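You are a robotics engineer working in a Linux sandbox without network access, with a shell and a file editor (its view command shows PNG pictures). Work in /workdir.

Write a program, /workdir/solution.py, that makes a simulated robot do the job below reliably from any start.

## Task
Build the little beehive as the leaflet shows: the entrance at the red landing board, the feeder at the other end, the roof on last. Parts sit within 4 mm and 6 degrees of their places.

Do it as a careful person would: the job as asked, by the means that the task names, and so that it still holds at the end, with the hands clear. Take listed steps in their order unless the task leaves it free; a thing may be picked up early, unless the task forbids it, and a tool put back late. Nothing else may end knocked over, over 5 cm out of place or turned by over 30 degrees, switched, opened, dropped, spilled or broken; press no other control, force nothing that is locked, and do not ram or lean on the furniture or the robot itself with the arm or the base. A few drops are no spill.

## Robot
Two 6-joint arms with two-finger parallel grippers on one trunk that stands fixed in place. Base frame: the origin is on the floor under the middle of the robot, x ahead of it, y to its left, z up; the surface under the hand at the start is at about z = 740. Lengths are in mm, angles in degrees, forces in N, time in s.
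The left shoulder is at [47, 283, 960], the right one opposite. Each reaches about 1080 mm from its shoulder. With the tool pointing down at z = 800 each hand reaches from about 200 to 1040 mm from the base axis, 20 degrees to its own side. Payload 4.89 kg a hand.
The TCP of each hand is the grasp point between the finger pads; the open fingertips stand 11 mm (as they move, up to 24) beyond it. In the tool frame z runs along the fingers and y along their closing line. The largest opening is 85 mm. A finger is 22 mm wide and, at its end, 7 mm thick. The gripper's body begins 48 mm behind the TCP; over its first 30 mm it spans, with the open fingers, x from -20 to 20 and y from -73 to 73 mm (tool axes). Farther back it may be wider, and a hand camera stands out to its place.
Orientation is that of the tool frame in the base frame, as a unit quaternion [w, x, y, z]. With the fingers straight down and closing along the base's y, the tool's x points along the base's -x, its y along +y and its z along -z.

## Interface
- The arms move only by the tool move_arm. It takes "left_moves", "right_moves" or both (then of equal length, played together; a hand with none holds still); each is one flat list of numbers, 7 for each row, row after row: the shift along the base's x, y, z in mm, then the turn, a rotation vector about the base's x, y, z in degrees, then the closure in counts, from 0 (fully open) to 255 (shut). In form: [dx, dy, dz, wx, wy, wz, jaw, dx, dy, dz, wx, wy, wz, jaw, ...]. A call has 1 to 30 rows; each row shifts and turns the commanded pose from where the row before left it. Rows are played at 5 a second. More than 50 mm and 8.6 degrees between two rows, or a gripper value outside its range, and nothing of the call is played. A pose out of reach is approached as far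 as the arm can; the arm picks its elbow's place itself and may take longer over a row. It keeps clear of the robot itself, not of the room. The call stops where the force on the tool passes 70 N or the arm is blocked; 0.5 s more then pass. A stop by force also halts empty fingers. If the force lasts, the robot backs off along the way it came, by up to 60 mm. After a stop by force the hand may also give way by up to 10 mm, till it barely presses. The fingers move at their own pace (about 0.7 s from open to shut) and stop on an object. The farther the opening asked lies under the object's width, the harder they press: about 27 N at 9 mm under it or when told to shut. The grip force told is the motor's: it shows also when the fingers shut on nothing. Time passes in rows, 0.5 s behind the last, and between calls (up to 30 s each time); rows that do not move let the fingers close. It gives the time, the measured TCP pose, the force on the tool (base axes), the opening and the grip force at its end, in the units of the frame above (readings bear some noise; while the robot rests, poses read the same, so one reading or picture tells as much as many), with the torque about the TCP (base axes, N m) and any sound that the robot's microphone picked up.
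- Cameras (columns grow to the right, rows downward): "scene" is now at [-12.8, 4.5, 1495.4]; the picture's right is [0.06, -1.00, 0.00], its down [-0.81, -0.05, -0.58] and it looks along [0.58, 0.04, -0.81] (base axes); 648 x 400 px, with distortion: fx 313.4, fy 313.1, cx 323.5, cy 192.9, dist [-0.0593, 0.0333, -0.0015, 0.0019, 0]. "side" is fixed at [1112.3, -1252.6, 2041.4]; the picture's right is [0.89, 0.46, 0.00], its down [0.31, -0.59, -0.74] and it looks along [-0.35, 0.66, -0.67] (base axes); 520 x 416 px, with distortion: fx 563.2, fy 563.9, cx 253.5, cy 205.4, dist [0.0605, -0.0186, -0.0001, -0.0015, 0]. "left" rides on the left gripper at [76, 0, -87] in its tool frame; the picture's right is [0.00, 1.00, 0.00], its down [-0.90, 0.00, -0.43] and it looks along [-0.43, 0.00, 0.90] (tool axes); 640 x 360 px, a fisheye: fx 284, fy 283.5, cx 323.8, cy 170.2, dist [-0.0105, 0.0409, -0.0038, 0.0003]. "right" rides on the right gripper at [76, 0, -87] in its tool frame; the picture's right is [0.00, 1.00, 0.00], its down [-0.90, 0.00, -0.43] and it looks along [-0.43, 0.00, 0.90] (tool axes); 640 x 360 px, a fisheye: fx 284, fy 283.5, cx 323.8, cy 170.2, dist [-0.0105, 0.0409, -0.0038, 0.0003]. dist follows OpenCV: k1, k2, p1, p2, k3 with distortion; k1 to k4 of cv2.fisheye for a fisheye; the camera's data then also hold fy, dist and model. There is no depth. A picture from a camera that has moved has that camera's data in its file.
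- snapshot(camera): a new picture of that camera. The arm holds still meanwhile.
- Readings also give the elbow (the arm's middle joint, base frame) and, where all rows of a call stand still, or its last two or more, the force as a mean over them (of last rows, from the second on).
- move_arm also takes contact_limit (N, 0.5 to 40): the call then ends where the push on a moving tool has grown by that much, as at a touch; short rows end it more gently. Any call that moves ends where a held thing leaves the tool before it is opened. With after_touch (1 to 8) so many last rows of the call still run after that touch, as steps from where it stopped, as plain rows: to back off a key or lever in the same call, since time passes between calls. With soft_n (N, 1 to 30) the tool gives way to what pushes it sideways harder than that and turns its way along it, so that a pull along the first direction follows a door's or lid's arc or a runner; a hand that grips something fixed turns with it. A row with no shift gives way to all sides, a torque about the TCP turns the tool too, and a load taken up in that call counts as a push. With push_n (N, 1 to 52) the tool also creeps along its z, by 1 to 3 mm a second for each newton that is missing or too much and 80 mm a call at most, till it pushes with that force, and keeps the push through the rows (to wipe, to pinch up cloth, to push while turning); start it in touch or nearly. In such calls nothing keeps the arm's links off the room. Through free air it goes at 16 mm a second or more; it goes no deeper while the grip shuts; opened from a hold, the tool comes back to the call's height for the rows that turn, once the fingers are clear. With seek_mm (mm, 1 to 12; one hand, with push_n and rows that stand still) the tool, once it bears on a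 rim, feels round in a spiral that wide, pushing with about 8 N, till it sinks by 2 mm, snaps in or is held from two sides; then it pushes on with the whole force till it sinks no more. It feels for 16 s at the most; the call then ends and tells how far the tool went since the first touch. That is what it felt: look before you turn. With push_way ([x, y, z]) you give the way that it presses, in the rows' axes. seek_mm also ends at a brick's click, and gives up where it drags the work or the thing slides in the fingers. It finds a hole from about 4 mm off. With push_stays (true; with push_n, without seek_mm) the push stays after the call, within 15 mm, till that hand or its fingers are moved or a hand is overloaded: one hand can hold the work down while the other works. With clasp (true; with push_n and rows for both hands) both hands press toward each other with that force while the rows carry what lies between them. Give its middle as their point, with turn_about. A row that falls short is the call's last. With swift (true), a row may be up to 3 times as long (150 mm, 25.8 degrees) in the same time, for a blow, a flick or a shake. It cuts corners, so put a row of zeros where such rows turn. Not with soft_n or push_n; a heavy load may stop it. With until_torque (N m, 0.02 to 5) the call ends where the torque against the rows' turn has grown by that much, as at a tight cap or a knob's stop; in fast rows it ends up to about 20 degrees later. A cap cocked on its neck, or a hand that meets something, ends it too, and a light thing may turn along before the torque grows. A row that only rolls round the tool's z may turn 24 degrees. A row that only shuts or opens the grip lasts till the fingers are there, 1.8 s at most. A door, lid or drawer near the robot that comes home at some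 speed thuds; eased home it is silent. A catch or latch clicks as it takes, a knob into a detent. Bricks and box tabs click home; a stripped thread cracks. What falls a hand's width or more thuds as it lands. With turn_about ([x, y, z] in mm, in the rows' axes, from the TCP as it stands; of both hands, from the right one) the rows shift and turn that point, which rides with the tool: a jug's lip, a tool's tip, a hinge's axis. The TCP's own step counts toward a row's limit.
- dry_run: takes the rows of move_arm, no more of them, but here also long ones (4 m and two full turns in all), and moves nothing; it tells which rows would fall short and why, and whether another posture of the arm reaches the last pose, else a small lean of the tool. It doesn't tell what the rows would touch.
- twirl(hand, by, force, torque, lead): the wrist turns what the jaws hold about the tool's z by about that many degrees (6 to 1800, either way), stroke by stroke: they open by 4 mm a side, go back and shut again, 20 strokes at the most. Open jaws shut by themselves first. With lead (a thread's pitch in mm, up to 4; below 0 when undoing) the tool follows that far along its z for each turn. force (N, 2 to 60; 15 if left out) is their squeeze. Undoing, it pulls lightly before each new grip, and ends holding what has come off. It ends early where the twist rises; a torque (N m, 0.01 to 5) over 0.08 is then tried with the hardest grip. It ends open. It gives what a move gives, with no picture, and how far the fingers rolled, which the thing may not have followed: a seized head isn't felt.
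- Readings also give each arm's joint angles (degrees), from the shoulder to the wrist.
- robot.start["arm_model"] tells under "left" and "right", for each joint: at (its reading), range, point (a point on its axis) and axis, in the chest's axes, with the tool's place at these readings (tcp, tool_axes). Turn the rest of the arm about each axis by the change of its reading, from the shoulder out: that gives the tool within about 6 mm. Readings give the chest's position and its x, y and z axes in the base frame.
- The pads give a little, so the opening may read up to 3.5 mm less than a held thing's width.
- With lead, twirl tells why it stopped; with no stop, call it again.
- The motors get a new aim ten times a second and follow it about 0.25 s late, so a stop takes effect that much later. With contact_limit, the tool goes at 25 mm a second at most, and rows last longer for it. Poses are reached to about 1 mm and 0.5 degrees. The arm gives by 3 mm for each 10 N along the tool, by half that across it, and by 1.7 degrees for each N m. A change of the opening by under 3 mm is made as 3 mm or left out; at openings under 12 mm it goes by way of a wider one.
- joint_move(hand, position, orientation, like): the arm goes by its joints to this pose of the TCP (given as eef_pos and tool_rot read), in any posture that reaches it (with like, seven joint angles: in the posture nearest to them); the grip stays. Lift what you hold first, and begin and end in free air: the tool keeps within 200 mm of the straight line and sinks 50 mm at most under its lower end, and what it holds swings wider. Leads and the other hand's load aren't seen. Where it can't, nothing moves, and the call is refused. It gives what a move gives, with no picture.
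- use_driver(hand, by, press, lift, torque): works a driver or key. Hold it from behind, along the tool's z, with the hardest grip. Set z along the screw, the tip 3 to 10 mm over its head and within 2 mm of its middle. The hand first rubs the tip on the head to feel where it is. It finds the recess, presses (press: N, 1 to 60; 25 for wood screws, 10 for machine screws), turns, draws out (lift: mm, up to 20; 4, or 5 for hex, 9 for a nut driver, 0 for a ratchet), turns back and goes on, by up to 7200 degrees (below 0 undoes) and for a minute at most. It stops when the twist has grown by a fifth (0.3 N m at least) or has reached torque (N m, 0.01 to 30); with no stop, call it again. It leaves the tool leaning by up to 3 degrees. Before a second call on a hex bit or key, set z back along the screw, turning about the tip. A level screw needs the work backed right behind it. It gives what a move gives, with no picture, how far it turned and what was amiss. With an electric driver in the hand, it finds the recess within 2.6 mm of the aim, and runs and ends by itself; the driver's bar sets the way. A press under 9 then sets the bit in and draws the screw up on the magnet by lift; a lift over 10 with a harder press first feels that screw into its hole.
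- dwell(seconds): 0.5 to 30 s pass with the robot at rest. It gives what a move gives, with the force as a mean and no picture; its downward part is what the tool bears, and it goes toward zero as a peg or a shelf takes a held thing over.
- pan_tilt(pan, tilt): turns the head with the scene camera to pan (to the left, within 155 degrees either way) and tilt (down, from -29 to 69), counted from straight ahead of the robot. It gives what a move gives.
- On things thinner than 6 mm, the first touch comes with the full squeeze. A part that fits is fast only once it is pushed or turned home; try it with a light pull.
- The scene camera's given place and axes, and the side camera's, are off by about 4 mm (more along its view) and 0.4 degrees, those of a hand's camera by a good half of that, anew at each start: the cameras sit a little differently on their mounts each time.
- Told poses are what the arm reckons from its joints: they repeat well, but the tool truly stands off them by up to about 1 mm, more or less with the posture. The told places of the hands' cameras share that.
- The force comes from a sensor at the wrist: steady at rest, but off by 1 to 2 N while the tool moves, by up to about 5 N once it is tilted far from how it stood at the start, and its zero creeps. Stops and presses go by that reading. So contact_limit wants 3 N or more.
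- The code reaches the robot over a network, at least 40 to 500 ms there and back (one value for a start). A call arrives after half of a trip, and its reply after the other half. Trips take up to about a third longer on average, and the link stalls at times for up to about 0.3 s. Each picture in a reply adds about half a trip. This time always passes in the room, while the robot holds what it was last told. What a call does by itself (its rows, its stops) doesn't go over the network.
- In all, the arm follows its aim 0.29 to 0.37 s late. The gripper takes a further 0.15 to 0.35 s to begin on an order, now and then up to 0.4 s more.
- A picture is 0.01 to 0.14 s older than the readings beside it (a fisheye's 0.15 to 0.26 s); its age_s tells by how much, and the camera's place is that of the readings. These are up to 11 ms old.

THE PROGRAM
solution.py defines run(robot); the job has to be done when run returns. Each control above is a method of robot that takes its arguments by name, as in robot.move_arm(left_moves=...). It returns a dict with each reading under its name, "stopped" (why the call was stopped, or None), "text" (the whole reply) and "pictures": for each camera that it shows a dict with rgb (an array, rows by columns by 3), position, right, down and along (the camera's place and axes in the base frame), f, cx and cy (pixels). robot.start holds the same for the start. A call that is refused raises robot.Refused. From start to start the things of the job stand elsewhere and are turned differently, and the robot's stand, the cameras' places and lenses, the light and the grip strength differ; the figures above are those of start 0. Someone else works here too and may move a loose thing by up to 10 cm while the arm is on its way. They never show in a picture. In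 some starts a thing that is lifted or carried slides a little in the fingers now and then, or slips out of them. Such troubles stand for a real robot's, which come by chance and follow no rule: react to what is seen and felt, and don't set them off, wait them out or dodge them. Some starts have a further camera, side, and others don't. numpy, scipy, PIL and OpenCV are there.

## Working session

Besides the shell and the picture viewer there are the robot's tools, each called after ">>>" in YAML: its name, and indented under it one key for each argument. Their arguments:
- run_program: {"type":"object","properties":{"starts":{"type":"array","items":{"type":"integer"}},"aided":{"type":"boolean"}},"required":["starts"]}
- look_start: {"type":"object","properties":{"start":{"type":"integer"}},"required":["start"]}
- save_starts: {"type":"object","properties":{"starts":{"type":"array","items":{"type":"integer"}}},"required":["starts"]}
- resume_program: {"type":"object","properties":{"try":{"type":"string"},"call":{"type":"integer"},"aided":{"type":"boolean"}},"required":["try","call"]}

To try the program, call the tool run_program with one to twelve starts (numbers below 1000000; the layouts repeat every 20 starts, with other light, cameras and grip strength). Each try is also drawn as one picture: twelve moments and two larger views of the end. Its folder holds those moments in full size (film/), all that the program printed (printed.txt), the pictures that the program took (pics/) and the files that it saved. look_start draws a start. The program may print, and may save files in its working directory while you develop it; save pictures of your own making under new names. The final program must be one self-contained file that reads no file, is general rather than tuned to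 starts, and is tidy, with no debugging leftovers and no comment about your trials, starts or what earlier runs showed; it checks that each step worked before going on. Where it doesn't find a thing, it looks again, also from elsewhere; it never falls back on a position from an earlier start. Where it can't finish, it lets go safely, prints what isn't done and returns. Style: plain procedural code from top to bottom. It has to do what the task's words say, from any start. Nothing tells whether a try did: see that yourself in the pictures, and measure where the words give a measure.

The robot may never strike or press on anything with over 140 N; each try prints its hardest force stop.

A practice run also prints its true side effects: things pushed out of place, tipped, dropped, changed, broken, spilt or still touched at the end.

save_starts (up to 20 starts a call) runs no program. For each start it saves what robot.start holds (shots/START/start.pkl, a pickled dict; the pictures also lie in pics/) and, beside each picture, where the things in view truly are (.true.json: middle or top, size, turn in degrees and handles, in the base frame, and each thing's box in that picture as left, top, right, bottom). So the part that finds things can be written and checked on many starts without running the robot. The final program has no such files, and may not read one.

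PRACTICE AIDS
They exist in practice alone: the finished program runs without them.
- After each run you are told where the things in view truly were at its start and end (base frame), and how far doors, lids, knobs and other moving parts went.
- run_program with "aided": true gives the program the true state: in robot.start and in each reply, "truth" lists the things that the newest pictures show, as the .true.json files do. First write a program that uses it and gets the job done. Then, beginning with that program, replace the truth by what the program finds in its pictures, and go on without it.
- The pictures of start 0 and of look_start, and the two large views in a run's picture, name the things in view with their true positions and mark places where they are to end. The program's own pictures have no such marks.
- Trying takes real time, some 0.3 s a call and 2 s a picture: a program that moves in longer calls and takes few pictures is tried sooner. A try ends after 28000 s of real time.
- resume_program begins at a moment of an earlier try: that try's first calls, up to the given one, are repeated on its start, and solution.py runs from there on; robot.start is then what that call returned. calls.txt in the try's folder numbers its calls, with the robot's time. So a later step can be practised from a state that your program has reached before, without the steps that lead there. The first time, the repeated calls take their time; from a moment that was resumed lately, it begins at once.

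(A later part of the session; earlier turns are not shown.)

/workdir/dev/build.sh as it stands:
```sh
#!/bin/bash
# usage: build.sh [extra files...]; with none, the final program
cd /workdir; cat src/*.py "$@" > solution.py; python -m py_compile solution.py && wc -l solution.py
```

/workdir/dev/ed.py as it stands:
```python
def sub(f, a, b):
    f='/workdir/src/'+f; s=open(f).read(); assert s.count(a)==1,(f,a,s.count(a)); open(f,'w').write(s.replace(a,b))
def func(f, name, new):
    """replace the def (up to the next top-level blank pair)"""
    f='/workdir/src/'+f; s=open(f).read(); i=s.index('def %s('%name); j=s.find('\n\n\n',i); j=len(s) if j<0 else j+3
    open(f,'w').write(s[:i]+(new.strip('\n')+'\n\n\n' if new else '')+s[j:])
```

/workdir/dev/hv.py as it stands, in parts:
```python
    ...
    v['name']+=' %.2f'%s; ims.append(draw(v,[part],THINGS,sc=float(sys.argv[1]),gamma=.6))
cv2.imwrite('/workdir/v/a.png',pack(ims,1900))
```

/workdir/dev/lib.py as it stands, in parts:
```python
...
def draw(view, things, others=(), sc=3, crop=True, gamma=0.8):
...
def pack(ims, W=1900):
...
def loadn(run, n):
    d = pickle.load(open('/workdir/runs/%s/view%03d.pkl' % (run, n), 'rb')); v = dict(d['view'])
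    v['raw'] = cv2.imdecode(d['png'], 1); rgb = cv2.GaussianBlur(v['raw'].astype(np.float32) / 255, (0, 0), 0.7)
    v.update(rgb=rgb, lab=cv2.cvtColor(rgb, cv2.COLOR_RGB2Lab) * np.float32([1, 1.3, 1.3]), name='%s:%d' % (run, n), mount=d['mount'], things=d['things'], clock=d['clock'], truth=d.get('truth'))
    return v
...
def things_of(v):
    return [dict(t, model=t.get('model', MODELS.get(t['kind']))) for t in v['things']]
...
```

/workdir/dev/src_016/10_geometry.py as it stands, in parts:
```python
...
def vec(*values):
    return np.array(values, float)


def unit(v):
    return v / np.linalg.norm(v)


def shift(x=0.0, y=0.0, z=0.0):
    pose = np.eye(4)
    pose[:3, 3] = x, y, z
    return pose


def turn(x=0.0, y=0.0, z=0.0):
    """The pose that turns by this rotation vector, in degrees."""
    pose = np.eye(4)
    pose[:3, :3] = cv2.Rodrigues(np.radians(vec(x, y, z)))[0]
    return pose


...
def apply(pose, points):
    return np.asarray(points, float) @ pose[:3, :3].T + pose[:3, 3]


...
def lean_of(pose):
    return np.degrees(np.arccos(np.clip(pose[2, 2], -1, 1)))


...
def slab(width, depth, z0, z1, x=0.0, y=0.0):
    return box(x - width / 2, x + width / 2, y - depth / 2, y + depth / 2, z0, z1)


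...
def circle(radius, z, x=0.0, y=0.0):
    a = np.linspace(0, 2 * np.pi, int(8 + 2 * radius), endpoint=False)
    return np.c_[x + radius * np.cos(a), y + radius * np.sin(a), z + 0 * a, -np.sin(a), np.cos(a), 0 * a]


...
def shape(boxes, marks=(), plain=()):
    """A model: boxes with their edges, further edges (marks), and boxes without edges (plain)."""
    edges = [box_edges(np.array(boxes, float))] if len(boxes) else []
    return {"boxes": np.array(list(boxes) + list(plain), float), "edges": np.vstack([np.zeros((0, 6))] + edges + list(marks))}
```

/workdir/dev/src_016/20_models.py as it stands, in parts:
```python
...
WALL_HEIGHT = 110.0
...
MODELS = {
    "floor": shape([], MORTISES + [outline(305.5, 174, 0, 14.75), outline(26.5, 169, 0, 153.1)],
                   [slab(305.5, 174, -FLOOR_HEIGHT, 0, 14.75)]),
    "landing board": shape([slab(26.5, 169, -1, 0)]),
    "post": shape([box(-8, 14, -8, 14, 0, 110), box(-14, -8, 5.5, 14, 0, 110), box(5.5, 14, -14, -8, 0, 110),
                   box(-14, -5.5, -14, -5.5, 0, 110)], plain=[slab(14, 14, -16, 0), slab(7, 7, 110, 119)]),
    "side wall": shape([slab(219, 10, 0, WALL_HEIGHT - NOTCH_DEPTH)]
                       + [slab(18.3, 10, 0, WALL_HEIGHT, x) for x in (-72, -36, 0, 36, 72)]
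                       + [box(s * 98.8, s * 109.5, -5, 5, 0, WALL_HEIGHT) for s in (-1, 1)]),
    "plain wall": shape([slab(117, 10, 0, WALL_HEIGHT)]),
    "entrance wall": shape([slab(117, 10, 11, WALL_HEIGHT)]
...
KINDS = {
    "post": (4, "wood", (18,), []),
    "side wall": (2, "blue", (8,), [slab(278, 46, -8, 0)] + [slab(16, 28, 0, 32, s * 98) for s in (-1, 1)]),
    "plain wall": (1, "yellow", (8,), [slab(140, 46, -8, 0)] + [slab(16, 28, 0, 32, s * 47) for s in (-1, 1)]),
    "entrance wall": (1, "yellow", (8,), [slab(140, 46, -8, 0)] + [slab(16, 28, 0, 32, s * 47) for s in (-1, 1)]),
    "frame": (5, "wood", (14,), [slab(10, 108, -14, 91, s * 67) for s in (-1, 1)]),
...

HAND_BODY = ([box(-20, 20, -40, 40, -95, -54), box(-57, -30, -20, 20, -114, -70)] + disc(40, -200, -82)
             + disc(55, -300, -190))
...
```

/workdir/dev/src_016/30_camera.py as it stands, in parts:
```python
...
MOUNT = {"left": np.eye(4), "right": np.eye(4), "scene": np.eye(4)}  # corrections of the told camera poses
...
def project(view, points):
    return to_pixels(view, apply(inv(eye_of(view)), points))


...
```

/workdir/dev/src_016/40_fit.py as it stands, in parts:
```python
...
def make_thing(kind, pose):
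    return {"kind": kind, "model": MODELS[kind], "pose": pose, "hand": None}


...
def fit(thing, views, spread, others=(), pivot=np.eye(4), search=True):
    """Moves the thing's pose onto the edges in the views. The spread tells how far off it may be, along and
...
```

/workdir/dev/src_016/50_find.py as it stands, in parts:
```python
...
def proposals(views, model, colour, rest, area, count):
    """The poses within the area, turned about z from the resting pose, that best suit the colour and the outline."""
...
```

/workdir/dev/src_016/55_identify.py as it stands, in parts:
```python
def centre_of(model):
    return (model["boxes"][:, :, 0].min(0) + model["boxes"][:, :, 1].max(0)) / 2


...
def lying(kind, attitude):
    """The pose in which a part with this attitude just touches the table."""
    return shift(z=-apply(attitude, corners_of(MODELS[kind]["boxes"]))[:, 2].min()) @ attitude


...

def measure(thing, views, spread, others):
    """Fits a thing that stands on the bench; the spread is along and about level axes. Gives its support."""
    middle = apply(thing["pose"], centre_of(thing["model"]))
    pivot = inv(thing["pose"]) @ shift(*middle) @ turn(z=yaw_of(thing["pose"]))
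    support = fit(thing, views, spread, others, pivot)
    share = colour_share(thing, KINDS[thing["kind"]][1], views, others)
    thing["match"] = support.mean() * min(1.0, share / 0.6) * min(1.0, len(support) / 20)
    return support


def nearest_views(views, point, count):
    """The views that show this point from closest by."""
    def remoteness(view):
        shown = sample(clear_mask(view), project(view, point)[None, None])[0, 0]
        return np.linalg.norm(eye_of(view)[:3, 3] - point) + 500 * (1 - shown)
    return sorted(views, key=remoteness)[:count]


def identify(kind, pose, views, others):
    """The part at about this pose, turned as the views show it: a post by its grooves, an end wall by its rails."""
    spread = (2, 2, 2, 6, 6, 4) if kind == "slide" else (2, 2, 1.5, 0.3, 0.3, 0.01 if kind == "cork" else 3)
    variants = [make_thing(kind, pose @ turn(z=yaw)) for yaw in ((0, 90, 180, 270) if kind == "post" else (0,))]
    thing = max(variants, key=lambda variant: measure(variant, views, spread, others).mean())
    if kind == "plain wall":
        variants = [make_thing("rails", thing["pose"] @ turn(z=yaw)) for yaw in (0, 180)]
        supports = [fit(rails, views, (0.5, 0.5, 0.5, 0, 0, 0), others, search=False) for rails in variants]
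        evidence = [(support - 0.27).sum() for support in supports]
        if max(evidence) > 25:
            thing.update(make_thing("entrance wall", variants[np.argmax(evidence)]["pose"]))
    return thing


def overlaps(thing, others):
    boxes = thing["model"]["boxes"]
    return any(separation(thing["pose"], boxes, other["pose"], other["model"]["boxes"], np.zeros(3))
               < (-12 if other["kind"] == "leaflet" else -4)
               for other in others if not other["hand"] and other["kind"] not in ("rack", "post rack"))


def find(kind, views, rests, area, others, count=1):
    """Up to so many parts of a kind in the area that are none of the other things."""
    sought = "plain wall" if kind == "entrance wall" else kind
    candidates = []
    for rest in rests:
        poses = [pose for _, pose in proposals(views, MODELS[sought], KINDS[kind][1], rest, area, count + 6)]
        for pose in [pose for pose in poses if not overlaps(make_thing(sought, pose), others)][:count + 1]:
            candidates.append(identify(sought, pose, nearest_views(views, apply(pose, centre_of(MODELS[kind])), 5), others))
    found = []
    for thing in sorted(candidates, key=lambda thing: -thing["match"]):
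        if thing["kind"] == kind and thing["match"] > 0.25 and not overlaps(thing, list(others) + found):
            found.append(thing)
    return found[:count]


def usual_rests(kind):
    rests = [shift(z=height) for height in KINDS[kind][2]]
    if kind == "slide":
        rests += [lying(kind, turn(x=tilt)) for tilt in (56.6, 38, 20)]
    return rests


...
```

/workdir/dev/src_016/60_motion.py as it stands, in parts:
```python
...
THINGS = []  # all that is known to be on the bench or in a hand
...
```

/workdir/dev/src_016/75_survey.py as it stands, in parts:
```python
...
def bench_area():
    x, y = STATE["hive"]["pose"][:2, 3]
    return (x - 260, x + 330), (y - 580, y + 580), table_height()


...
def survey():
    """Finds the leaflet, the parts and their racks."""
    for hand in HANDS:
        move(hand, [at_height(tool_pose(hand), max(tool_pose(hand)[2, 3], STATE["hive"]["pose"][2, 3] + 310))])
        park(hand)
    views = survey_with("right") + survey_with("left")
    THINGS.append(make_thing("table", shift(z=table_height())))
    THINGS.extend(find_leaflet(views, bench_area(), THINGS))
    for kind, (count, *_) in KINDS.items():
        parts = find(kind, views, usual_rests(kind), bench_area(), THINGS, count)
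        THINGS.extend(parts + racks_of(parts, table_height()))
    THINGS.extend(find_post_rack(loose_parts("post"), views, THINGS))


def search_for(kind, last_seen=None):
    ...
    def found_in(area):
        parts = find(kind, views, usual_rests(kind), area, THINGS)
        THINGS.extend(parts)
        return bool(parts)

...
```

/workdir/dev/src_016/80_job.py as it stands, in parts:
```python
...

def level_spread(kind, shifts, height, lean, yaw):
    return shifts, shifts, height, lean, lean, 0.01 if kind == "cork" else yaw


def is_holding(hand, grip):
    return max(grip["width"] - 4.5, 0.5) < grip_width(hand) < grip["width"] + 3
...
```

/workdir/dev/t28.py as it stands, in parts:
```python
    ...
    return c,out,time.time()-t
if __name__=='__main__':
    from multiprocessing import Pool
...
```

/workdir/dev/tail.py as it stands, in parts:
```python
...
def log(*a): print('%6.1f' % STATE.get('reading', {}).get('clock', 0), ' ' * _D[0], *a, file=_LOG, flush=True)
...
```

>>> run_program:
  starts: [2,3,4,5,6,7,13,15,18,19]
  aided: true

```text
start 2: the program ran to its end; ended at 497 s after 192 calls; force stops 0; side effects: none; picture: runs/018_start2/film.png
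truly, at the start (base frame, mm): grooved post middle [320.0, 30.0, 810.0], turned -90.0 degrees; grooved post middle [320.0, -28.0, 810.0], turned -90.0 degrees; grooved post middle [320.0, -86.0, 810.0], turned -90.0 degrees; grooved post middle [320.0, -144.0, 810.0], turned -90.0 degrees; notched side wall middle [602.0, 218.0, 803.0], turned -90.0 degrees; notched side wall middle [560.0, 218.0, 803.0], turned -90.0 degrees; plain end wall middle [518.0, 288.0, 803.0], turned -90.0 degrees; entrance wall middle [513.0, 148.0, 803.0], turned -90.0 degrees; entrance slide middle [635.0, -254.0, 747.0], turned -11.0 degrees; syrup feeder middle [667.0, -406.0, 787.0], turned -167.0 degrees; comb frame middle [552.0, -361.0, 800.0], turned -90.0 degrees; comb frame middle [552.0, -397.0, 800.0], turned -90.0 degrees; comb frame middle [552.0, -433.0, 800.0], turned -90.0 degrees; comb frame middle [552.0, -469.0, 800.0], turned -90.0 degrees; comb frame middle [552.0, -505.0, 800.0], turned -90.0 degrees; crown board middle [348.0, -441.0, 752.0], turned -87.0 degrees
truly, at the end (base frame, mm): grooved post middle [407.0, 6.0, 778.0], turned -75.0 degrees; grooved post middle [320.0, -28.0, 810.0], turned -90.0 degrees; grooved post middle [321.0, -86.0, 810.0], turned -90.0 degrees; grooved post middle [122.0, -179.0, 60.0], turned 18.0 degrees; notched side wall middle [602.0, 218.0, 803.0], turned -90.0 degrees; notched side wall middle [560.0, 210.0, 803.0], turned -90.0 degrees; plain end wall middle [518.0, 288.0, 803.0], turned -90.0 degrees; entrance wall middle [491.0, 153.0, 775.0], turned -97.0 degrees; entrance slide middle [635.0, -254.0, 747.0], turned -11.0 degrees; syrup feeder middle [665.0, -406.0, 787.0], turned -167.0 degrees; comb frame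 middle [552.0, -361.0, 800.0], turned -90.0 degrees; comb frame middle [552.0, -397.0, 800.0], turned -90.0 degrees; comb frame middle [557.0, -434.0, 800.0], turned -90.0 degrees; comb frame middle [552.0, -469.0, 800.0], turned -90.0 degrees; comb frame middle [552.0, -505.0, 800.0], turned -90.0 degrees; crown board middle [348.0, -441.0, 752.0], turned -87.0 degrees
The hive is built.

start 3: the program ran to its end; ended at 486 s after 201 calls; force stops 0; side effects: none; picture: runs/018_start3/film.png
truly, at the start (base frame, mm): grooved post middle [270.0, 130.0, 810.0], turned -90.0 degrees; grooved post middle [270.0, 72.0, 810.0], turned -90.0 degrees; grooved post middle [270.0, 14.0, 810.0], turned -90.0 degrees; grooved post middle [270.0, -44.0, 810.0], turned -90.0 degrees; notched side wall middle [552.0, 318.0, 803.0], turned -90.0 degrees; notched side wall middle [510.0, 318.0, 803.0], turned -90.0 degrees; plain end wall middle [468.0, 388.0, 803.0], turned -90.0 degrees; entrance wall middle [463.0, 248.0, 803.0], turned -90.0 degrees; entrance slide middle [270.0, -86.0, 781.0], turned 0.0 degrees; syrup feeder middle [502.0, -225.0, 799.0], turned -90.0 degrees; comb frame middle [502.0, -261.0, 800.0], turned -90.0 degrees; comb frame middle [502.0, -297.0, 800.0], turned -90.0 degrees; comb frame middle [502.0, -333.0, 800.0], turned -90.0 degrees; comb frame middle [502.0, -369.0, 800.0], turned -90.0 degrees; comb frame middle [502.0, -405.0, 800.0], turned -90.0 degrees; crown board middle [295.0, -348.0, 752.0], turned -93.0 degrees
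truly, at the end (base frame, mm): grooved post middle [307.0, 96.0, 775.0], turned 0.0 degrees; grooved post middle [270.0, 72.0, 810.0], turned -92.0 degrees; grooved post middle [270.0, 14.0, 810.0], turned -90.0 degrees; grooved post middle [270.0, -44.0, 810.0], turned -88.0 degrees; notched side wall middle [552.0, 318.0, 803.0], turned -90.0 degrees; notched side wall middle [514.0, 318.0, 803.0], turned -90.0 degrees; plain end wall middle [468.0, 388.0, 803.0], turned -90.0 degrees; entrance wall middle [470.0, 159.0, 779.0], turned -131.0 degrees; entrance slide middle [270.0, -86.0, 781.0], turned 0.0 degrees; syrup feeder middle [504.0, -225.0, 799.0], turned -90.0 degrees; comb frame middle [502.0, -261.0, 800.0], turned -90.0 degrees; comb frame middle [502.0, -297.0, 800.0], turned -90.0 degrees; comb frame middle [502.0, -333.0, 800.0], turned -90.0 degrees; comb frame middle [502.0, -369.0, 800.0], turned -90.0 degrees; comb frame middle [502.0, -404.0, 800.0], turned -89.0 degrees; crown board middle [295.0, -348.0, 752.0], turned -93.0 degrees
The hive is built.

start 4: the program ran to its end; ended at 563 s after 225 calls; force stops 0; side effects: none; picture: runs/018_start4/film.png
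truly, at the start (base frame, mm): grooved post middle [470.0, 130.0, 810.0], turned -90.0 degrees; grooved post middle [470.0, 72.0, 810.0], turned -90.0 degrees; grooved post middle [470.0, 14.0, 810.0], turned -90.0 degrees; grooved post middle [470.0, -44.0, 810.0], turned -90.0 degrees; notched side wall middle [752.0, 318.0, 803.0], turned -90.0 degrees; notched side wall middle [710.0, 318.0, 803.0], turned -90.0 degrees; plain end wall middle [668.0, 388.0, 803.0], turned -90.0 degrees; entrance wall middle [663.0, 248.0, 803.0], turned -90.0 degrees; entrance slide middle [470.0, -86.0, 781.0], turned 0.0 degrees; syrup feeder middle [702.0, -225.0, 799.0], turned -90.0 degrees; comb frame middle [702.0, -261.0, 800.0], turned -90.0 degrees; comb frame middle [702.0, -297.0, 800.0], turned -90.0 degrees; comb frame middle [702.0, -333.0, 800.0], turned -90.0 degrees; comb frame middle [702.0, -369.0, 800.0], turned -90.0 degrees; comb frame middle [702.0, -405.0, 800.0], turned -90.0 degrees; crown board middle [507.0, -315.0, 752.0], turned -95.0 degrees
truly, at the end (base frame, mm): grooved post middle [470.0, 130.0, 810.0], turned -91.0 degrees; grooved post middle [470.0, 72.0, 810.0], turned -90.0 degrees; grooved post middle [470.0, 14.0, 810.0], turned -90.0 degrees; grooved post middle [470.0, -45.0, 810.0], turned -89.0 degrees; notched side wall middle [752.0, 318.0, 803.0], turned -90.0 degrees; notched side wall middle [710.0, 318.0, 803.0], turned -90.0 degrees; plain end wall middle [668.0, 388.0, 803.0], turned -90.0 degrees; entrance wall middle [667.0, 245.0, 803.0], turned -90.0 degrees; entrance slide middle [470.0, -86.0, 781.0], turned 0.0 degrees; syrup feeder middle [708.0, -225.0, 799.0], turned -90.0 degrees; comb frame middle [702.0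, -261.0, 800.0], turned -91.0 degrees; comb frame middle [702.0, -297.0, 800.0], turned -90.0 degrees; comb frame middle [695.0, -333.0, 800.0], turned -90.0 degrees; comb frame middle [702.0, -369.0, 800.0], turned -90.0 degrees; comb frame middle [702.0, -405.0, 800.0], turned -90.0 degrees; crown board middle [507.0, -315.0, 752.0], turned -95.0 degrees
The hive is built.

start 5: the program ran to its end; ended at 586 s after 222 calls; force stops 0; side effects: none; picture: runs/018_start5/film.png
truly, at the start (base frame, mm): grooved post middle [370.0, 130.0, 810.0], turned -90.0 degrees; grooved post middle [370.0, 72.0, 810.0], turned -90.0 degrees; grooved post middle [370.0, 14.0, 810.0], turned -90.0 degrees; grooved post middle [370.0, -44.0, 810.0], turned -90.0 degrees; notched side wall middle [652.0, 318.0, 803.0], turned -90.0 degrees; notched side wall middle [610.0, 318.0, 803.0], turned -90.0 degrees; plain end wall middle [568.0, 388.0, 803.0], turned -90.0 degrees; entrance wall middle [563.0, 248.0, 803.0], turned -90.0 degrees; entrance slide middle [370.0, -86.0, 781.0], turned 0.0 degrees; syrup feeder middle [602.0, -225.0, 799.0], turned -90.0 degrees; comb frame middle [602.0, -261.0, 800.0], turned -90.0 degrees; comb frame middle [602.0, -297.0, 800.0], turned -90.0 degrees; comb frame middle [602.0, -333.0, 800.0], turned -90.0 degrees; comb frame middle [602.0, -369.0, 800.0], turned -90.0 degrees; comb frame middle [602.0, -405.0, 800.0], turned -90.0 degrees; crown board middle [406.0, -321.0, 752.0], turned -95.0 degrees
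truly, at the end (base frame, mm): grooved post middle [305.0, 149.0, 760.0], turned 180.0 degrees; grooved post middle [370.0, 72.0, 810.0], turned -90.0 degrees; grooved post middle [370.0, 14.0, 810.0], turned -90.0 degrees; grooved post middle [370.0, -44.0, 810.0], turned -89.0 degrees; notched side wall middle [652.0, 310.0, 803.0], turned -90.0 degrees; notched side wall middle [610.0, 318.0, 803.0], turned -90.0 degrees; plain end wall middle [568.0, 388.0, 803.0], turned -89.0 degrees; entrance wall middle [563.0, 243.0, 803.0], turned -90.0 degrees; entrance slide middle [370.0, -86.0, 781.0], turned 0.0 degrees; syrup feeder middle [601.0, -225.0, 799.0], turned -90.0 degrees; comb frame middle [602.0, -261.0, 800.0], turned -90.0 degrees; comb frame middle [602.0, -297.0, 800.0], turned -90.0 degrees; comb frame middle [602.0, -333.0, 800.0], turned -90.0 degrees; comb frame middle [602.0, -369.0, 800.0], turned -90.0 degrees; comb frame middle [602.0, -405.0, 800.0], turned -90.0 degrees; crown board middle [406.0, -321.0, 752.0], turned -95.0 degrees
The hive is built.

start 6: the program ran to its end; ended at 563 s after 221 calls; force stops 0; side effects: none; picture: runs/018_start6/film.png
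truly, at the start (base frame, mm): grooved post middle [320.0, 130.0, 810.0], turned -90.0 degrees; grooved post middle [320.0, 72.0, 810.0], turned -90.0 degrees; grooved post middle [320.0, 14.0, 810.0], turned -90.0 degrees; grooved post middle [320.0, -44.0, 810.0], turned -90.0 degrees; notched side wall middle [602.0, 318.0, 803.0], turned -90.0 degrees; notched side wall middle [560.0, 318.0, 803.0], turned -90.0 degrees; plain end wall middle [518.0, 388.0, 803.0], turned -90.0 degrees; entrance wall middle [513.0, 248.0, 803.0], turned -90.0 degrees; entrance slide middle [320.0, -86.0, 781.0], turned 0.0 degrees; syrup feeder middle [552.0, -225.0, 799.0], turned -90.0 degrees; comb frame middle [552.0, -261.0, 800.0], turned -90.0 degrees; comb frame middle [552.0, -297.0, 800.0], turned -90.0 degrees; comb frame middle [552.0, -333.0, 800.0], turned -90.0 degrees; comb frame middle [552.0, -369.0, 800.0], turned -90.0 degrees; comb frame middle [552.0, -405.0, 800.0], turned -90.0 degrees; crown board middle [355.0, -329.0, 752.0], turned -84.0 degrees
truly, at the end (base frame, mm): grooved post middle [386.0, 129.0, 777.0], turned -107.0 degrees; grooved post middle [320.0, 72.0, 810.0], turned -90.0 degrees; grooved post middle [320.0, 14.0, 810.0], turned -90.0 degrees; grooved post middle [294.0, -46.0, 813.0], turned -89.0 degrees; notched side wall middle [602.0, 318.0, 803.0], turned -90.0 degrees; notched side wall middle [550.0, 317.0, 803.0], turned -84.0 degrees; plain end wall middle [514.0, 388.0, 803.0], turned -90.0 degrees; entrance wall middle [488.0, 252.0, 775.0], turned -90.0 degrees; entrance slide middle [320.0, -86.0, 781.0], turned 0.0 degrees; syrup feeder middle [556.0, -225.0, 799.0], turned -90.0 degrees; comb frame middle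 [552.0, -261.0, 800.0], turned -90.0 degrees; comb frame middle [552.0, -297.0, 800.0], turned -90.0 degrees; comb frame middle [552.0, -333.0, 800.0], turned -90.0 degrees; comb frame middle [546.0, -368.0, 800.0], turned -90.0 degrees; comb frame middle [552.0, -405.0, 800.0], turned -90.0 degrees; crown board middle [355.0, -329.0, 752.0], turned -84.0 degrees
The hive is built.

start 7: the program ran to its end; ended at 543 s after 223 calls; force stops 0; side effects: none; picture: runs/018_start7/film.png
truly, at the start (base frame, mm): grooved post middle [320.0, 30.0, 810.0], turned -90.0 degrees; grooved post middle [320.0, -28.0, 810.0], turned -90.0 degrees; grooved post middle [320.0, -86.0, 810.0], turned -90.0 degrees; grooved post middle [320.0, -144.0, 810.0], turned -90.0 degrees; notched side wall middle [602.0, 218.0, 803.0], turned -90.0 degrees; notched side wall middle [560.0, 218.0, 803.0], turned -90.0 degrees; plain end wall middle [518.0, 288.0, 803.0], turned -90.0 degrees; entrance wall middle [513.0, 148.0, 803.0], turned -90.0 degrees; entrance slide middle [320.0, -186.0, 781.0], turned 0.0 degrees; syrup feeder middle [552.0, -325.0, 799.0], turned -90.0 degrees; comb frame middle [552.0, -361.0, 800.0], turned -90.0 degrees; comb frame middle [552.0, -397.0, 800.0], turned -90.0 degrees; comb frame middle [552.0, -433.0, 800.0], turned -90.0 degrees; comb frame middle [552.0, -469.0, 800.0], turned -90.0 degrees; comb frame middle [552.0, -505.0, 800.0], turned -90.0 degrees; crown board middle [346.0, -427.0, 752.0], turned -87.0 degrees
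truly, at the end (base frame, mm): grooved post middle [320.0, 30.0, 810.0], turned -90.0 degrees; grooved post middle [320.0, -28.0, 810.0], turned -90.0 degrees; grooved post middle [320.0, -86.0, 810.0], turned -90.0 degrees; grooved post middle [320.0, -144.0, 810.0], turned -92.0 degrees; notched side wall middle [602.0, 218.0, 803.0], turned -90.0 degrees; notched side wall middle [558.0, 228.0, 815.0], turned -89.0 degrees; plain end wall middle [518.0, 288.0, 803.0], turned -90.0 degrees; entrance wall middle [485.0, 130.0, 776.0], turned -70.0 degrees; entrance slide middle [320.0, -186.0, 781.0], turned 0.0 degrees; syrup feeder middle [557.0, -328.0, 803.0], turned -92.0 degrees; comb frame middle [552.0, -361.0, 800.0], turned -90.0 degrees; comb frame middle [552.0, -397.0, 800.0], turned -90.0 degrees; comb frame middle [552.0, -433.0, 800.0], turned -90.0 degrees; comb frame middle [555.0, -469.0, 800.0], turned -90.0 degrees; comb frame middle [552.0, -505.0, 800.0], turned -90.0 degrees; crown board middle [346.0, -427.0, 752.0], turned -87.0 degrees
The hive is built.

start 13: the program ran to its end; ended at 558 s after 218 calls; force stops 0; side effects: none; picture: runs/018_start13/film.png
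truly, at the start (base frame, mm): grooved post middle [270.0, 230.0, 810.0], turned -90.0 degrees; grooved post middle [270.0, 172.0, 810.0], turned -90.0 degrees; grooved post middle [270.0, 114.0, 810.0], turned -90.0 degrees; grooved post middle [270.0, 56.0, 810.0], turned -90.0 degrees; notched side wall middle [552.0, 418.0, 803.0], turned -90.0 degrees; notched side wall middle [510.0, 418.0, 803.0], turned -90.0 degrees; plain end wall middle [468.0, 488.0, 803.0], turned -90.0 degrees; entrance wall middle [463.0, 348.0, 803.0], turned -90.0 degrees; entrance slide middle [270.0, 14.0, 781.0], turned 0.0 degrees; syrup feeder middle [502.0, -125.0, 799.0], turned -90.0 degrees; comb frame middle [502.0, -161.0, 800.0], turned -90.0 degrees; comb frame middle [502.0, -197.0, 800.0], turned -90.0 degrees; comb frame middle [502.0, -233.0, 800.0], turned -90.0 degrees; comb frame middle [502.0, -269.0, 800.0], turned -90.0 degrees; comb frame middle [502.0, -305.0, 800.0], turned -90.0 degrees; crown board middle [315.0, -225.0, 752.0], turned -87.0 degrees
truly, at the end (base frame, mm): grooved post middle [343.0, 228.0, 778.0], turned -94.0 degrees; grooved post middle [270.0, 172.0, 810.0], turned -90.0 degrees; grooved post middle [271.0, 114.0, 810.0], turned -91.0 degrees; grooved post middle [220.0, 90.0, 764.0], turned -119.0 degrees; notched side wall middle [552.0, 418.0, 803.0], turned -90.0 degrees; notched side wall middle [510.0, 417.0, 803.0], turned -90.0 degrees; plain end wall middle [464.0, 472.0, 803.0], turned -90.0 degrees; entrance wall middle [463.0, 347.0, 803.0], turned -90.0 degrees; entrance slide middle [270.0, 14.0, 781.0], turned 0.0 degrees; syrup feeder middle [499.0, -125.0, 799.0], turned -90.0 degrees; comb frame middle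 [502.0, -161.0, 800.0], turned -90.0 degrees; comb frame middle [494.0, -198.0, 800.0], turned -90.0 degrees; comb frame middle [502.0, -233.0, 800.0], turned -90.0 degrees; comb frame middle [502.0, -269.0, 800.0], turned -90.0 degrees; comb frame middle [502.0, -305.0, 800.0], turned -90.0 degrees; crown board middle [315.0, -225.0, 752.0], turned -87.0 degrees
The hive is built.

start 15: the program ran to its end; ended at 575 s after 227 calls; force stops 0; side effects: none; picture: runs/018_start15/film.png
truly, at the start (base frame, mm): grooved post middle [470.0, 130.0, 810.0], turned -90.0 degrees; grooved post middle [470.0, 72.0, 810.0], turned -90.0 degrees; grooved post middle [470.0, 14.0, 810.0], turned -90.0 degrees; grooved post middle [470.0, -44.0, 810.0], turned -90.0 degrees; notched side wall middle [752.0, 318.0, 803.0], turned -90.0 degrees; notched side wall middle [710.0, 318.0, 803.0], turned -90.0 degrees; plain end wall middle [668.0, 388.0, 803.0], turned -90.0 degrees; entrance wall middle [663.0, 248.0, 803.0], turned -90.0 degrees; entrance slide middle [470.0, -86.0, 781.0], turned 0.0 degrees; syrup feeder middle [702.0, -225.0, 799.0], turned -90.0 degrees; comb frame middle [702.0, -261.0, 800.0], turned -90.0 degrees; comb frame middle [702.0, -297.0, 800.0], turned -90.0 degrees; comb frame middle [702.0, -333.0, 800.0], turned -90.0 degrees; comb frame middle [702.0, -369.0, 800.0], turned -90.0 degrees; comb frame middle [702.0, -405.0, 800.0], turned -90.0 degrees; crown board middle [498.0, -363.0, 752.0], turned -92.0 degrees
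truly, at the end (base frame, mm): grooved post middle [534.0, 152.0, 763.0], turned -32.0 degrees; grooved post middle [470.0, 72.0, 810.0], turned -90.0 degrees; grooved post middle [470.0, 14.0, 810.0], turned -90.0 degrees; grooved post middle [470.0, -43.0, 810.0], turned -88.0 degrees; notched side wall middle [792.0, 319.0, 767.0], turned -94.0 degrees; notched side wall middle [710.0, 318.0, 803.0], turned -90.0 degrees; plain end wall middle [633.0, 379.0, 780.0], turned -72.0 degrees; entrance wall middle [663.0, 248.0, 803.0], turned -90.0 degrees; entrance slide middle [470.0, -86.0, 781.0], turned 0.0 degrees; syrup feeder middle [702.0, -231.0, 803.0], turned -94.0 degrees; comb frame middle [702.0, -261.0, 800.0], turned -90.0 degrees; comb frame middle [702.0, -297.0, 800.0], turned -90.0 degrees; comb frame middle [702.0, -333.0, 800.0], turned -90.0 degrees; comb frame middle [702.0, -369.0, 800.0], turned -90.0 degrees; comb frame middle [702.0, -405.0, 800.0], turned -90.0 degrees; crown board middle [498.0, -363.0, 752.0], turned -92.0 degrees
The hive is built.

start 18: the program ran to its end; ended at 353 s after 160 calls; force stops 0; side effects: none; picture: runs/018_start18/film.png
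truly, at the start (base frame, mm): grooved post middle [370.0, 80.0, 810.0], turned -90.0 degrees; grooved post middle [370.0, 22.0, 810.0], turned -90.0 degrees; grooved post middle [370.0, -36.0, 810.0], turned -90.0 degrees; grooved post middle [370.0, -94.0, 810.0], turned -90.0 degrees; notched side wall middle [652.0, 268.0, 803.0], turned -90.0 degrees; notched side wall middle [610.0, 268.0, 803.0], turned -90.0 degrees; plain end wall middle [568.0, 338.0, 803.0], turned -90.0 degrees; entrance wall middle [563.0, 198.0, 803.0], turned -90.0 degrees; entrance slide middle [370.0, -136.0, 781.0], turned 0.0 degrees; syrup feeder middle [602.0, -275.0, 799.0], turned -90.0 degrees; comb frame middle [602.0, -311.0, 800.0], turned -90.0 degrees; comb frame middle [602.0, -347.0, 800.0], turned -90.0 degrees; comb frame middle [602.0, -383.0, 800.0], turned -90.0 degrees; comb frame middle [602.0, -419.0, 800.0], turned -90.0 degrees; comb frame middle [602.0, -455.0, 800.0], turned -90.0 degrees; crown board middle [418.0, -412.0, 752.0], turned -88.0 degrees
truly, at the end (base frame, mm): grooved post middle [420.0, -9.0, 754.0], turned 176.0 degrees; grooved post middle [369.0, 22.0, 810.0], turned -88.0 degrees; grooved post middle [370.0, -36.0, 810.0], turned -90.0 degrees; grooved post middle [370.0, -95.0, 810.0], turned -90.0 degrees; notched side wall middle [652.0, 268.0, 803.0], turned -90.0 degrees; notched side wall middle [610.0, 268.0, 803.0], turned -90.0 degrees; plain end wall middle [568.0, 338.0, 803.0], turned -90.0 degrees; entrance wall middle [558.0, 118.0, 819.0], turned -90.0 degrees; entrance slide middle [370.0, -136.0, 781.0], turned 0.0 degrees; syrup feeder middle [602.0, -275.0, 799.0], turned -90.0 degrees; comb frame middle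 [602.0, -311.0, 800.0], turned -90.0 degrees; comb frame middle [602.0, -347.0, 800.0], turned -90.0 degrees; comb frame middle [602.0, -383.0, 800.0], turned -90.0 degrees; comb frame middle [602.0, -419.0, 800.0], turned -90.0 degrees; comb frame middle [602.0, -455.0, 800.0], turned -90.0 degrees; crown board middle [418.0, -412.0, 752.0], turned -88.0 degrees
The hive is built.

start 19: the program ran to its end; ended at 598 s after 227 calls; force stops 0; side effects: none; picture: runs/018_start19/film.png
truly, at the start (base frame, mm): grooved post middle [370.0, 130.0, 810.0], turned -90.0 degrees; grooved post middle [370.0, 72.0, 810.0], turned -90.0 degrees; grooved post middle [370.0, 14.0, 810.0], turned -90.0 degrees; grooved post middle [370.0, -44.0, 810.0], turned -90.0 degrees; notched side wall middle [652.0, 318.0, 803.0], turned -90.0 degrees; notched side wall middle [610.0, 318.0, 803.0], turned -90.0 degrees; plain end wall middle [568.0, 388.0, 803.0], turned -90.0 degrees; entrance wall middle [563.0, 248.0, 803.0], turned -90.0 degrees; entrance slide middle [370.0, -86.0, 781.0], turned 0.0 degrees; syrup feeder middle [706.0, -208.0, 787.0], turned 175.0 degrees; comb frame middle [602.0, -261.0, 800.0], turned -90.0 degrees; comb frame middle [602.0, -297.0, 800.0], turned -90.0 degrees; comb frame middle [602.0, -333.0, 800.0], turned -90.0 degrees; comb frame middle [602.0, -369.0, 800.0], turned -90.0 degrees; comb frame middle [602.0, -405.0, 800.0], turned -90.0 degrees; crown board middle [415.0, -355.0, 752.0], turned -91.0 degrees
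truly, at the end (base frame, mm): grooved post middle [394.0, 137.0, 814.0], turned -88.0 degrees; grooved post middle [370.0, 72.0, 810.0], turned -90.0 degrees; grooved post middle [370.0, 14.0, 810.0], turned -90.0 degrees; grooved post middle [370.0, -44.0, 810.0], turned -90.0 degrees; notched side wall middle [652.0, 318.0, 803.0], turned -90.0 degrees; notched side wall middle [611.0, 325.0, 803.0], turned -90.0 degrees; plain end wall middle [571.0, 372.0, 815.0], turned -95.0 degrees; entrance wall middle [564.0, 243.0, 803.0], turned -90.0 degrees; entrance slide middle [370.0, -86.0, 781.0], turned 0.0 degrees; syrup feeder middle [702.0, -210.0, 787.0], turned -169.0 degrees; comb frame middle [600.0, -261.0, 800.0], turned -90.0 degrees; comb frame middle [602.0, -297.0, 800.0], turned -90.0 degrees; comb frame middle [602.0, -333.0, 800.0], turned -90.0 degrees; comb frame middle [608.0, -375.0, 804.0], turned -94.0 degrees; comb frame middle [602.0, -405.0, 800.0], turned -90.0 degrees; crown board middle [415.0, -355.0, 752.0], turned -91.0 degrees
The hive is built.
```

```bash
cd /workdir; dev/build.sh; cat > dev/fallen.py <<'E'
import os; os.environ['OMP_NUM_THREADS']=os.environ['OPENBLAS_NUM_THREADS']='1'
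exec(open('/workdir/dev/lib.py').read())
import re,time
cv2.setNumThreads(1)
CASES=[(os.path.basename(r),)+eval(l.split('CASE')[1]) for r in sorted(glob.glob('/workdir/runs/018_*')) for l in open(r+'/log.txt') if 'CASE' in l]
def odd(c): return c[4]>c[3] and (c[7]>2 or c[1]=='cork')
E
cat > dev/t29.py <<'E'
exec(open('/workdir/dev/fallen.py').read())
ims=[]
for i,c in enumerate(CASES):
    if odd(c):
        vs=[loadn(c[0],n) for n in range(c[3],c[4])]; MOUNT.update(vs[0]['mount']); v=vs[1%len(vs)]; p=project(v,vec(*c[5])); r=45 if c[1]=='cork' else 110
        im=cv2.getRectSubPix(v['raw'][:,:,::-1].copy(),(2*r,2*r),tuple(map(float,p)))[::-1,::-1]; im=cv2.resize(im,(230,230))
        cv2.putText(im,'%d %s %s n%d'%(i,c[1][:8],c[7],len(vs)),(2,14),0,.5,(0,255,255),1); ims.append(im)
cv2.imwrite('/workdir/v/a.png',pack(ims,1900))
E
python dev/t29.py
```

```text
1411 solution.py
```

View /workdir/v/a.png

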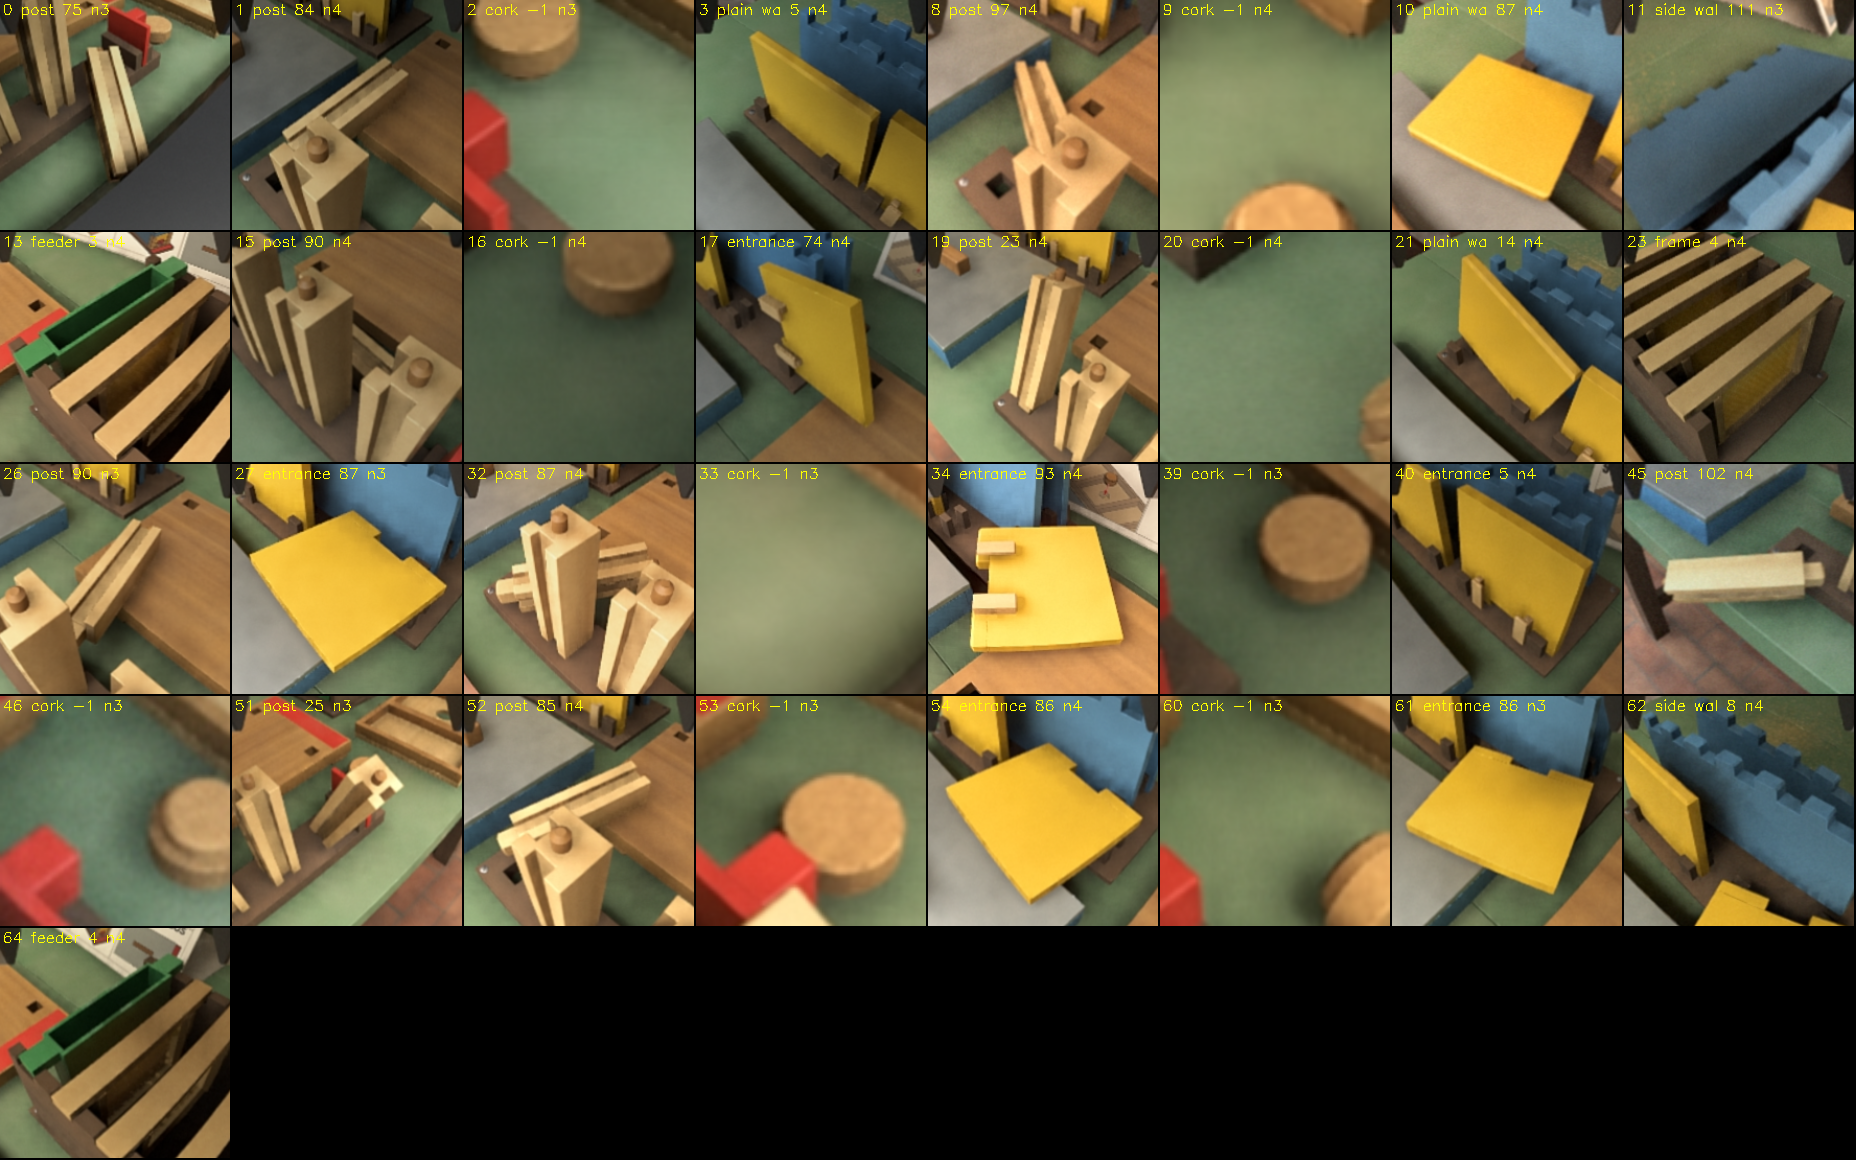

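```bash
cd /workdir; python - <<'E'
exec(open('/workdir/dev/ed.py').read())
sub('20_models.py','''    "side wall": shape(''','''    "post's ends": shape([slab(14, 14, -16, 0)], [circle(4, 119)], [slab(28, 28, 0, 110)]),
    "side wall": shape(''')
func('55_identify.py','identify','''
def evidence_for(detail, pose, views, others):
    """How much more edge the views show of this detail of a part than chance would give."""
    return (fit(make_thing(detail, pose), views, (0.5, 0.5, 0.5, 0, 0, 0), others, search=False) - 0.27).sum()


def identify(kind, pose, views, others, fallen=False):
    """The part at about this pose, turned as the views show it: a post by its grooves and its ends, an end wall by
    its rails. A part that has fallen may lean any way."""
    spread = level_spread(kind, 2, 3, 5, 4) if fallen or kind == "slide" else level_spread(kind, 2, 1.5, 0.3, 3)
    variants = [make_thing(kind, pose @ turn(z=yaw)) for yaw in ((0, 90, 180, 270) if kind == "post" else (0,))]
    thing = max(variants, key=lambda variant: (measure(variant, views, spread, others) - 0.27).sum())
    if kind == "post" and lean_of(thing["pose"]) > 45:
        end_for_end = shift(z=WALL_HEIGHT) @ turn(*(180 * unit(vec(1, 1, 0))))
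        thing["pose"] = max(thing["pose"], thing["pose"] @ end_for_end,
                            key=lambda pose: evidence_for("post's ends", pose, views, others))
    if kind in ("plain wall", "entrance wall"):
        poses = [thing["pose"] @ turn(z=yaw) for yaw in (0, 180)]
        evidence = [evidence_for("rails", pose, views, others) for pose in poses]
        thing.update(make_thing("entrance wall" if max(evidence) > 25 else "plain wall", poses[np.argmax(evidence)]))
    return thing
''')
func('80_job.py','level_spread','')
sub('55_identify.py','def measure(thing','''def level_spread(kind, shifts, height, lean, yaw):
    return shifts, shifts, height, lean, lean, 0.01 if kind == "cork" else yaw


def measure(thing''')
func('55_identify.py','find','''
def find(kind, views, area, others, count=1, fallen=False):
    """Up to so many parts of a kind in the area that are none of the other things."""
    sought = "plain wall" if kind == "entrance wall" else kind
    candidates = []
    for rest in rests_of(sought, fallen):
        poses = [pose for _, pose in proposals(views, MODELS[sought], KINDS[kind][1], rest, area, count + 6)]
        for pose in [pose for pose in poses if not overlaps(make_thing(sought, pose), others)][:count + 1]:
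            nearest = nearest_views(views, apply(pose, centre_of(MODELS[kind])), 5)
            candidates.append(identify(sought, pose, nearest, others, fallen))
    found = []
    for thing in sorted(candidates, key=lambda thing: -thing["match"]):
        if thing["kind"] == kind and thing["match"] > 0.25 and not overlaps(thing, list(others) + found):
            found.append(thing)
    return found[:count]
''')
func('55_identify.py','usual_rests','')
sub('55_identify.py','def find(kind','''def rests_of(kind, fallen):
    """The poses in which a part may stand or lie, and after a fall also lean, on the table or on something low."""
    rests = [shift(z=height) for height in KINDS[kind][2]]
    if fallen or kind == "slide":
        rests += [shift(z=height) @ lying(kind, turn(*tilt)) for tilt in TILTS.get(kind, ()) for height in (0, 22)[:1 + fallen]]
    return rests


def find(kind''')
sub('20_models.py','HAND_BODY = (','''# Turns, across and along the part, by which it may lean or lie.
TILTS = {"post": ((25, 0), (78, 0), (90, 0), (102, 0)), "side wall": ((12, 0), (28, 0), (70, 0), (90, 0), (110, 0)),
         "plain wall": ((12, 0), (28, 0), (0, 14), (0, 28)), "slide": ((56.6, 0), (38, 0), (20, 0))}

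HAND_BODY = (''')
sub('75_survey.py','find(kind, views, usual_rests(kind), bench_area(), THINGS, count)','find(kind, views, bench_area(), THINGS, count)')
sub('75_survey.py','find(kind, views, usual_rests(kind), area, THINGS)','find(kind, views, area, THINGS, fallen=True)')
E
cat > dev/t30.py <<'E'
exec(open('/workdir/dev/fallen.py').read())
def one(i):
    c=CASES[i]; hv=[loadn(c[0],n) for n in range(c[2],c[3])]; vs=[loadn(c[0],n) for n in range(c[3],c[4])]; MOUNT.update(hv[0]['mount']); THINGS[:]=things_of(hv[0])
    table=[t for t in THINGS if t['kind']=='table'][0]['pose'][2,3]; x,y=c[8][:2]; t=time.time()
    f=find(c[1],hv,((x-200,x+200),(y-200,y+200),table),THINGS,fallen=True); t=time.time()-t
    def d(p): return '%s m%.2f off %s lean %.0f'%(p['kind'][:5],p['match'],np.round(apply(p['pose'],centre_of(p['model']))-c[5]).astype(int),lean_of(p['pose']))
    s='%d %s tilt %s t%.0f: '%(i,c[1],c[7],t); im=None
    if f:
        g=identify(f[0]['kind'] if c[1]!='entrance wall' else 'plain wall',f[0]['pose'],vs+hv[:1],THINGS,True); s+=d(f[0])+' -> '+d(g)
        im=[draw(v,[g],THINGS,sc=1.6) for v in vs[:2]]
        for k in im: cv2.putText(k,str(i),(3,30),0,.6,(0,255,255),2)
    return s,im
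if __name__=='__main__':
    from multiprocessing import Pool
    ids=[int(a) for a in sys.argv[1:]] or [i for i,c in enumerate(CASES) if odd(c)]
    R=Pool().map(one,ids,1)
    for s,_ in R: print(s)
    cv2.imwrite('/workdir/v/a.png',pack([k for _,im in R if im for k in im if max(k.shape)<500],1900))
E
time python dev/t30.py
```

```text
0 post tilt 75 t8: post m0.43 off [ 51 113  46] lean 3 -> post m0.18 off [ 50 111  46] lean 1
1 post tilt 84 t7: post m0.56 off [1 3 0] lean 84 -> post m0.51 off [ 1  1 -1] lean 84
2 cork tilt -1 t0: cork m0.66 off [ 40 -12   0] lean 7 -> cork m0.59 off [ 39 -12   1] lean 1
3 plain wall tilt 5 t3: plain m0.55 off [-3 -1 -3] lean 2 -> plain m0.55 off [ 1  0 -2] lean 5
8 post tilt 97 t9: post m0.50 off [ 2 -1  0] lean 95 -> post m0.50 off [0 0 0] lean 97
9 cork tilt -1 t0: 
10 plain wall tilt 87 t4: 
11 side wall tilt 111 t5: side  m0.45 off [ 0  0 -2] lean 111 -> side  m0.42 off [ 0  0 -1] lean 111
13 feeder tilt 3 t1: feede m0.68 off [0 2 0] lean 3 -> feede m0.66 off [0 1 0] lean 3
15 post tilt 90 t9: post m0.55 off [-1  1  2] lean 90 -> post m0.51 off [-1  0  0] lean 90
16 cork tilt -1 t1: cork m0.62 off [34 14  0] lean 3 -> cork m0.54 off [34 14  0] lean 1
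17 entrance wall tilt 74 t3: 
19 post tilt 23 t7: post m0.32 off [-24 -95  -3] lean 2 -> post m0.24 off [-25 -95  -6] lean 13
20 cork tilt -1 t0: 
21 plain wall tilt 14 t2: plain m0.62 off [-1  0 -2] lean 14 -> plain m0.56 off [ 0  1 -1] lean 14
23 frame tilt 4 t0: frame m0.68 off [-1  4  1] lean 4 -> frame m0.60 off [-1  1  0] lean 4
26 post tilt 90 t6: post m0.62 off [0 0 0] lean 89 -> post m0.56 off [0 0 0] lean 90
27 entrance wall tilt 87 t3: 
32 post tilt 87 t7: post m0.71 off [0 0 0] lean 87 -> post m0.61 off [0 0 0] lean 87
33 cork tilt -1 t0: 
34 entrance wall tilt 93 t3: 
39 cork tilt -1 t1: cork m0.61 off [ -3 -17   0] lean 2 -> cork m0.61 off [ -3 -17   0] lean 1
40 entrance wall tilt 5 t3: entra m0.60 off [0 0 2] lean 5 -> entra m0.58 off [0 0 1] lean 5
45 post tilt 102 t8: post m0.37 off [  64 -165   50] lean 2 -> post m0.27 off [  60 -164   50] lean 1
46 cork tilt -1 t0: 
51 post tilt 25 t8: post m0.58 off [ 0  0 -1] lean 25 -> post m0.59 off [0 0 0] lean 25
52 post tilt 85 t8: post m0.61 off [0 1 1] lean 85 -> post m0.52 off [0 0 0] lean 85
53 cork tilt -1 t1: cork m0.62 off [-16   3   1] lean 5 -> cork m0.61 off [-16   2   0] lean 1
54 entrance wall tilt 86 t4: 
60 cork tilt -1 t1: 
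61 entrance wall tilt 86 t4: 
62 side wall tilt 8 t3: side  m0.63 off [1 1 0] lean 8 -> side  m0.47 off [1 1 0] lean 8
64 feeder tilt 4 t1: feede m0.57 off [0 0 0] lean 4 -> feede m0.42 off [ 0 -1  0] lean 4
real	1m9.534s
user	2m14.622s
sys	0m1.715s
```

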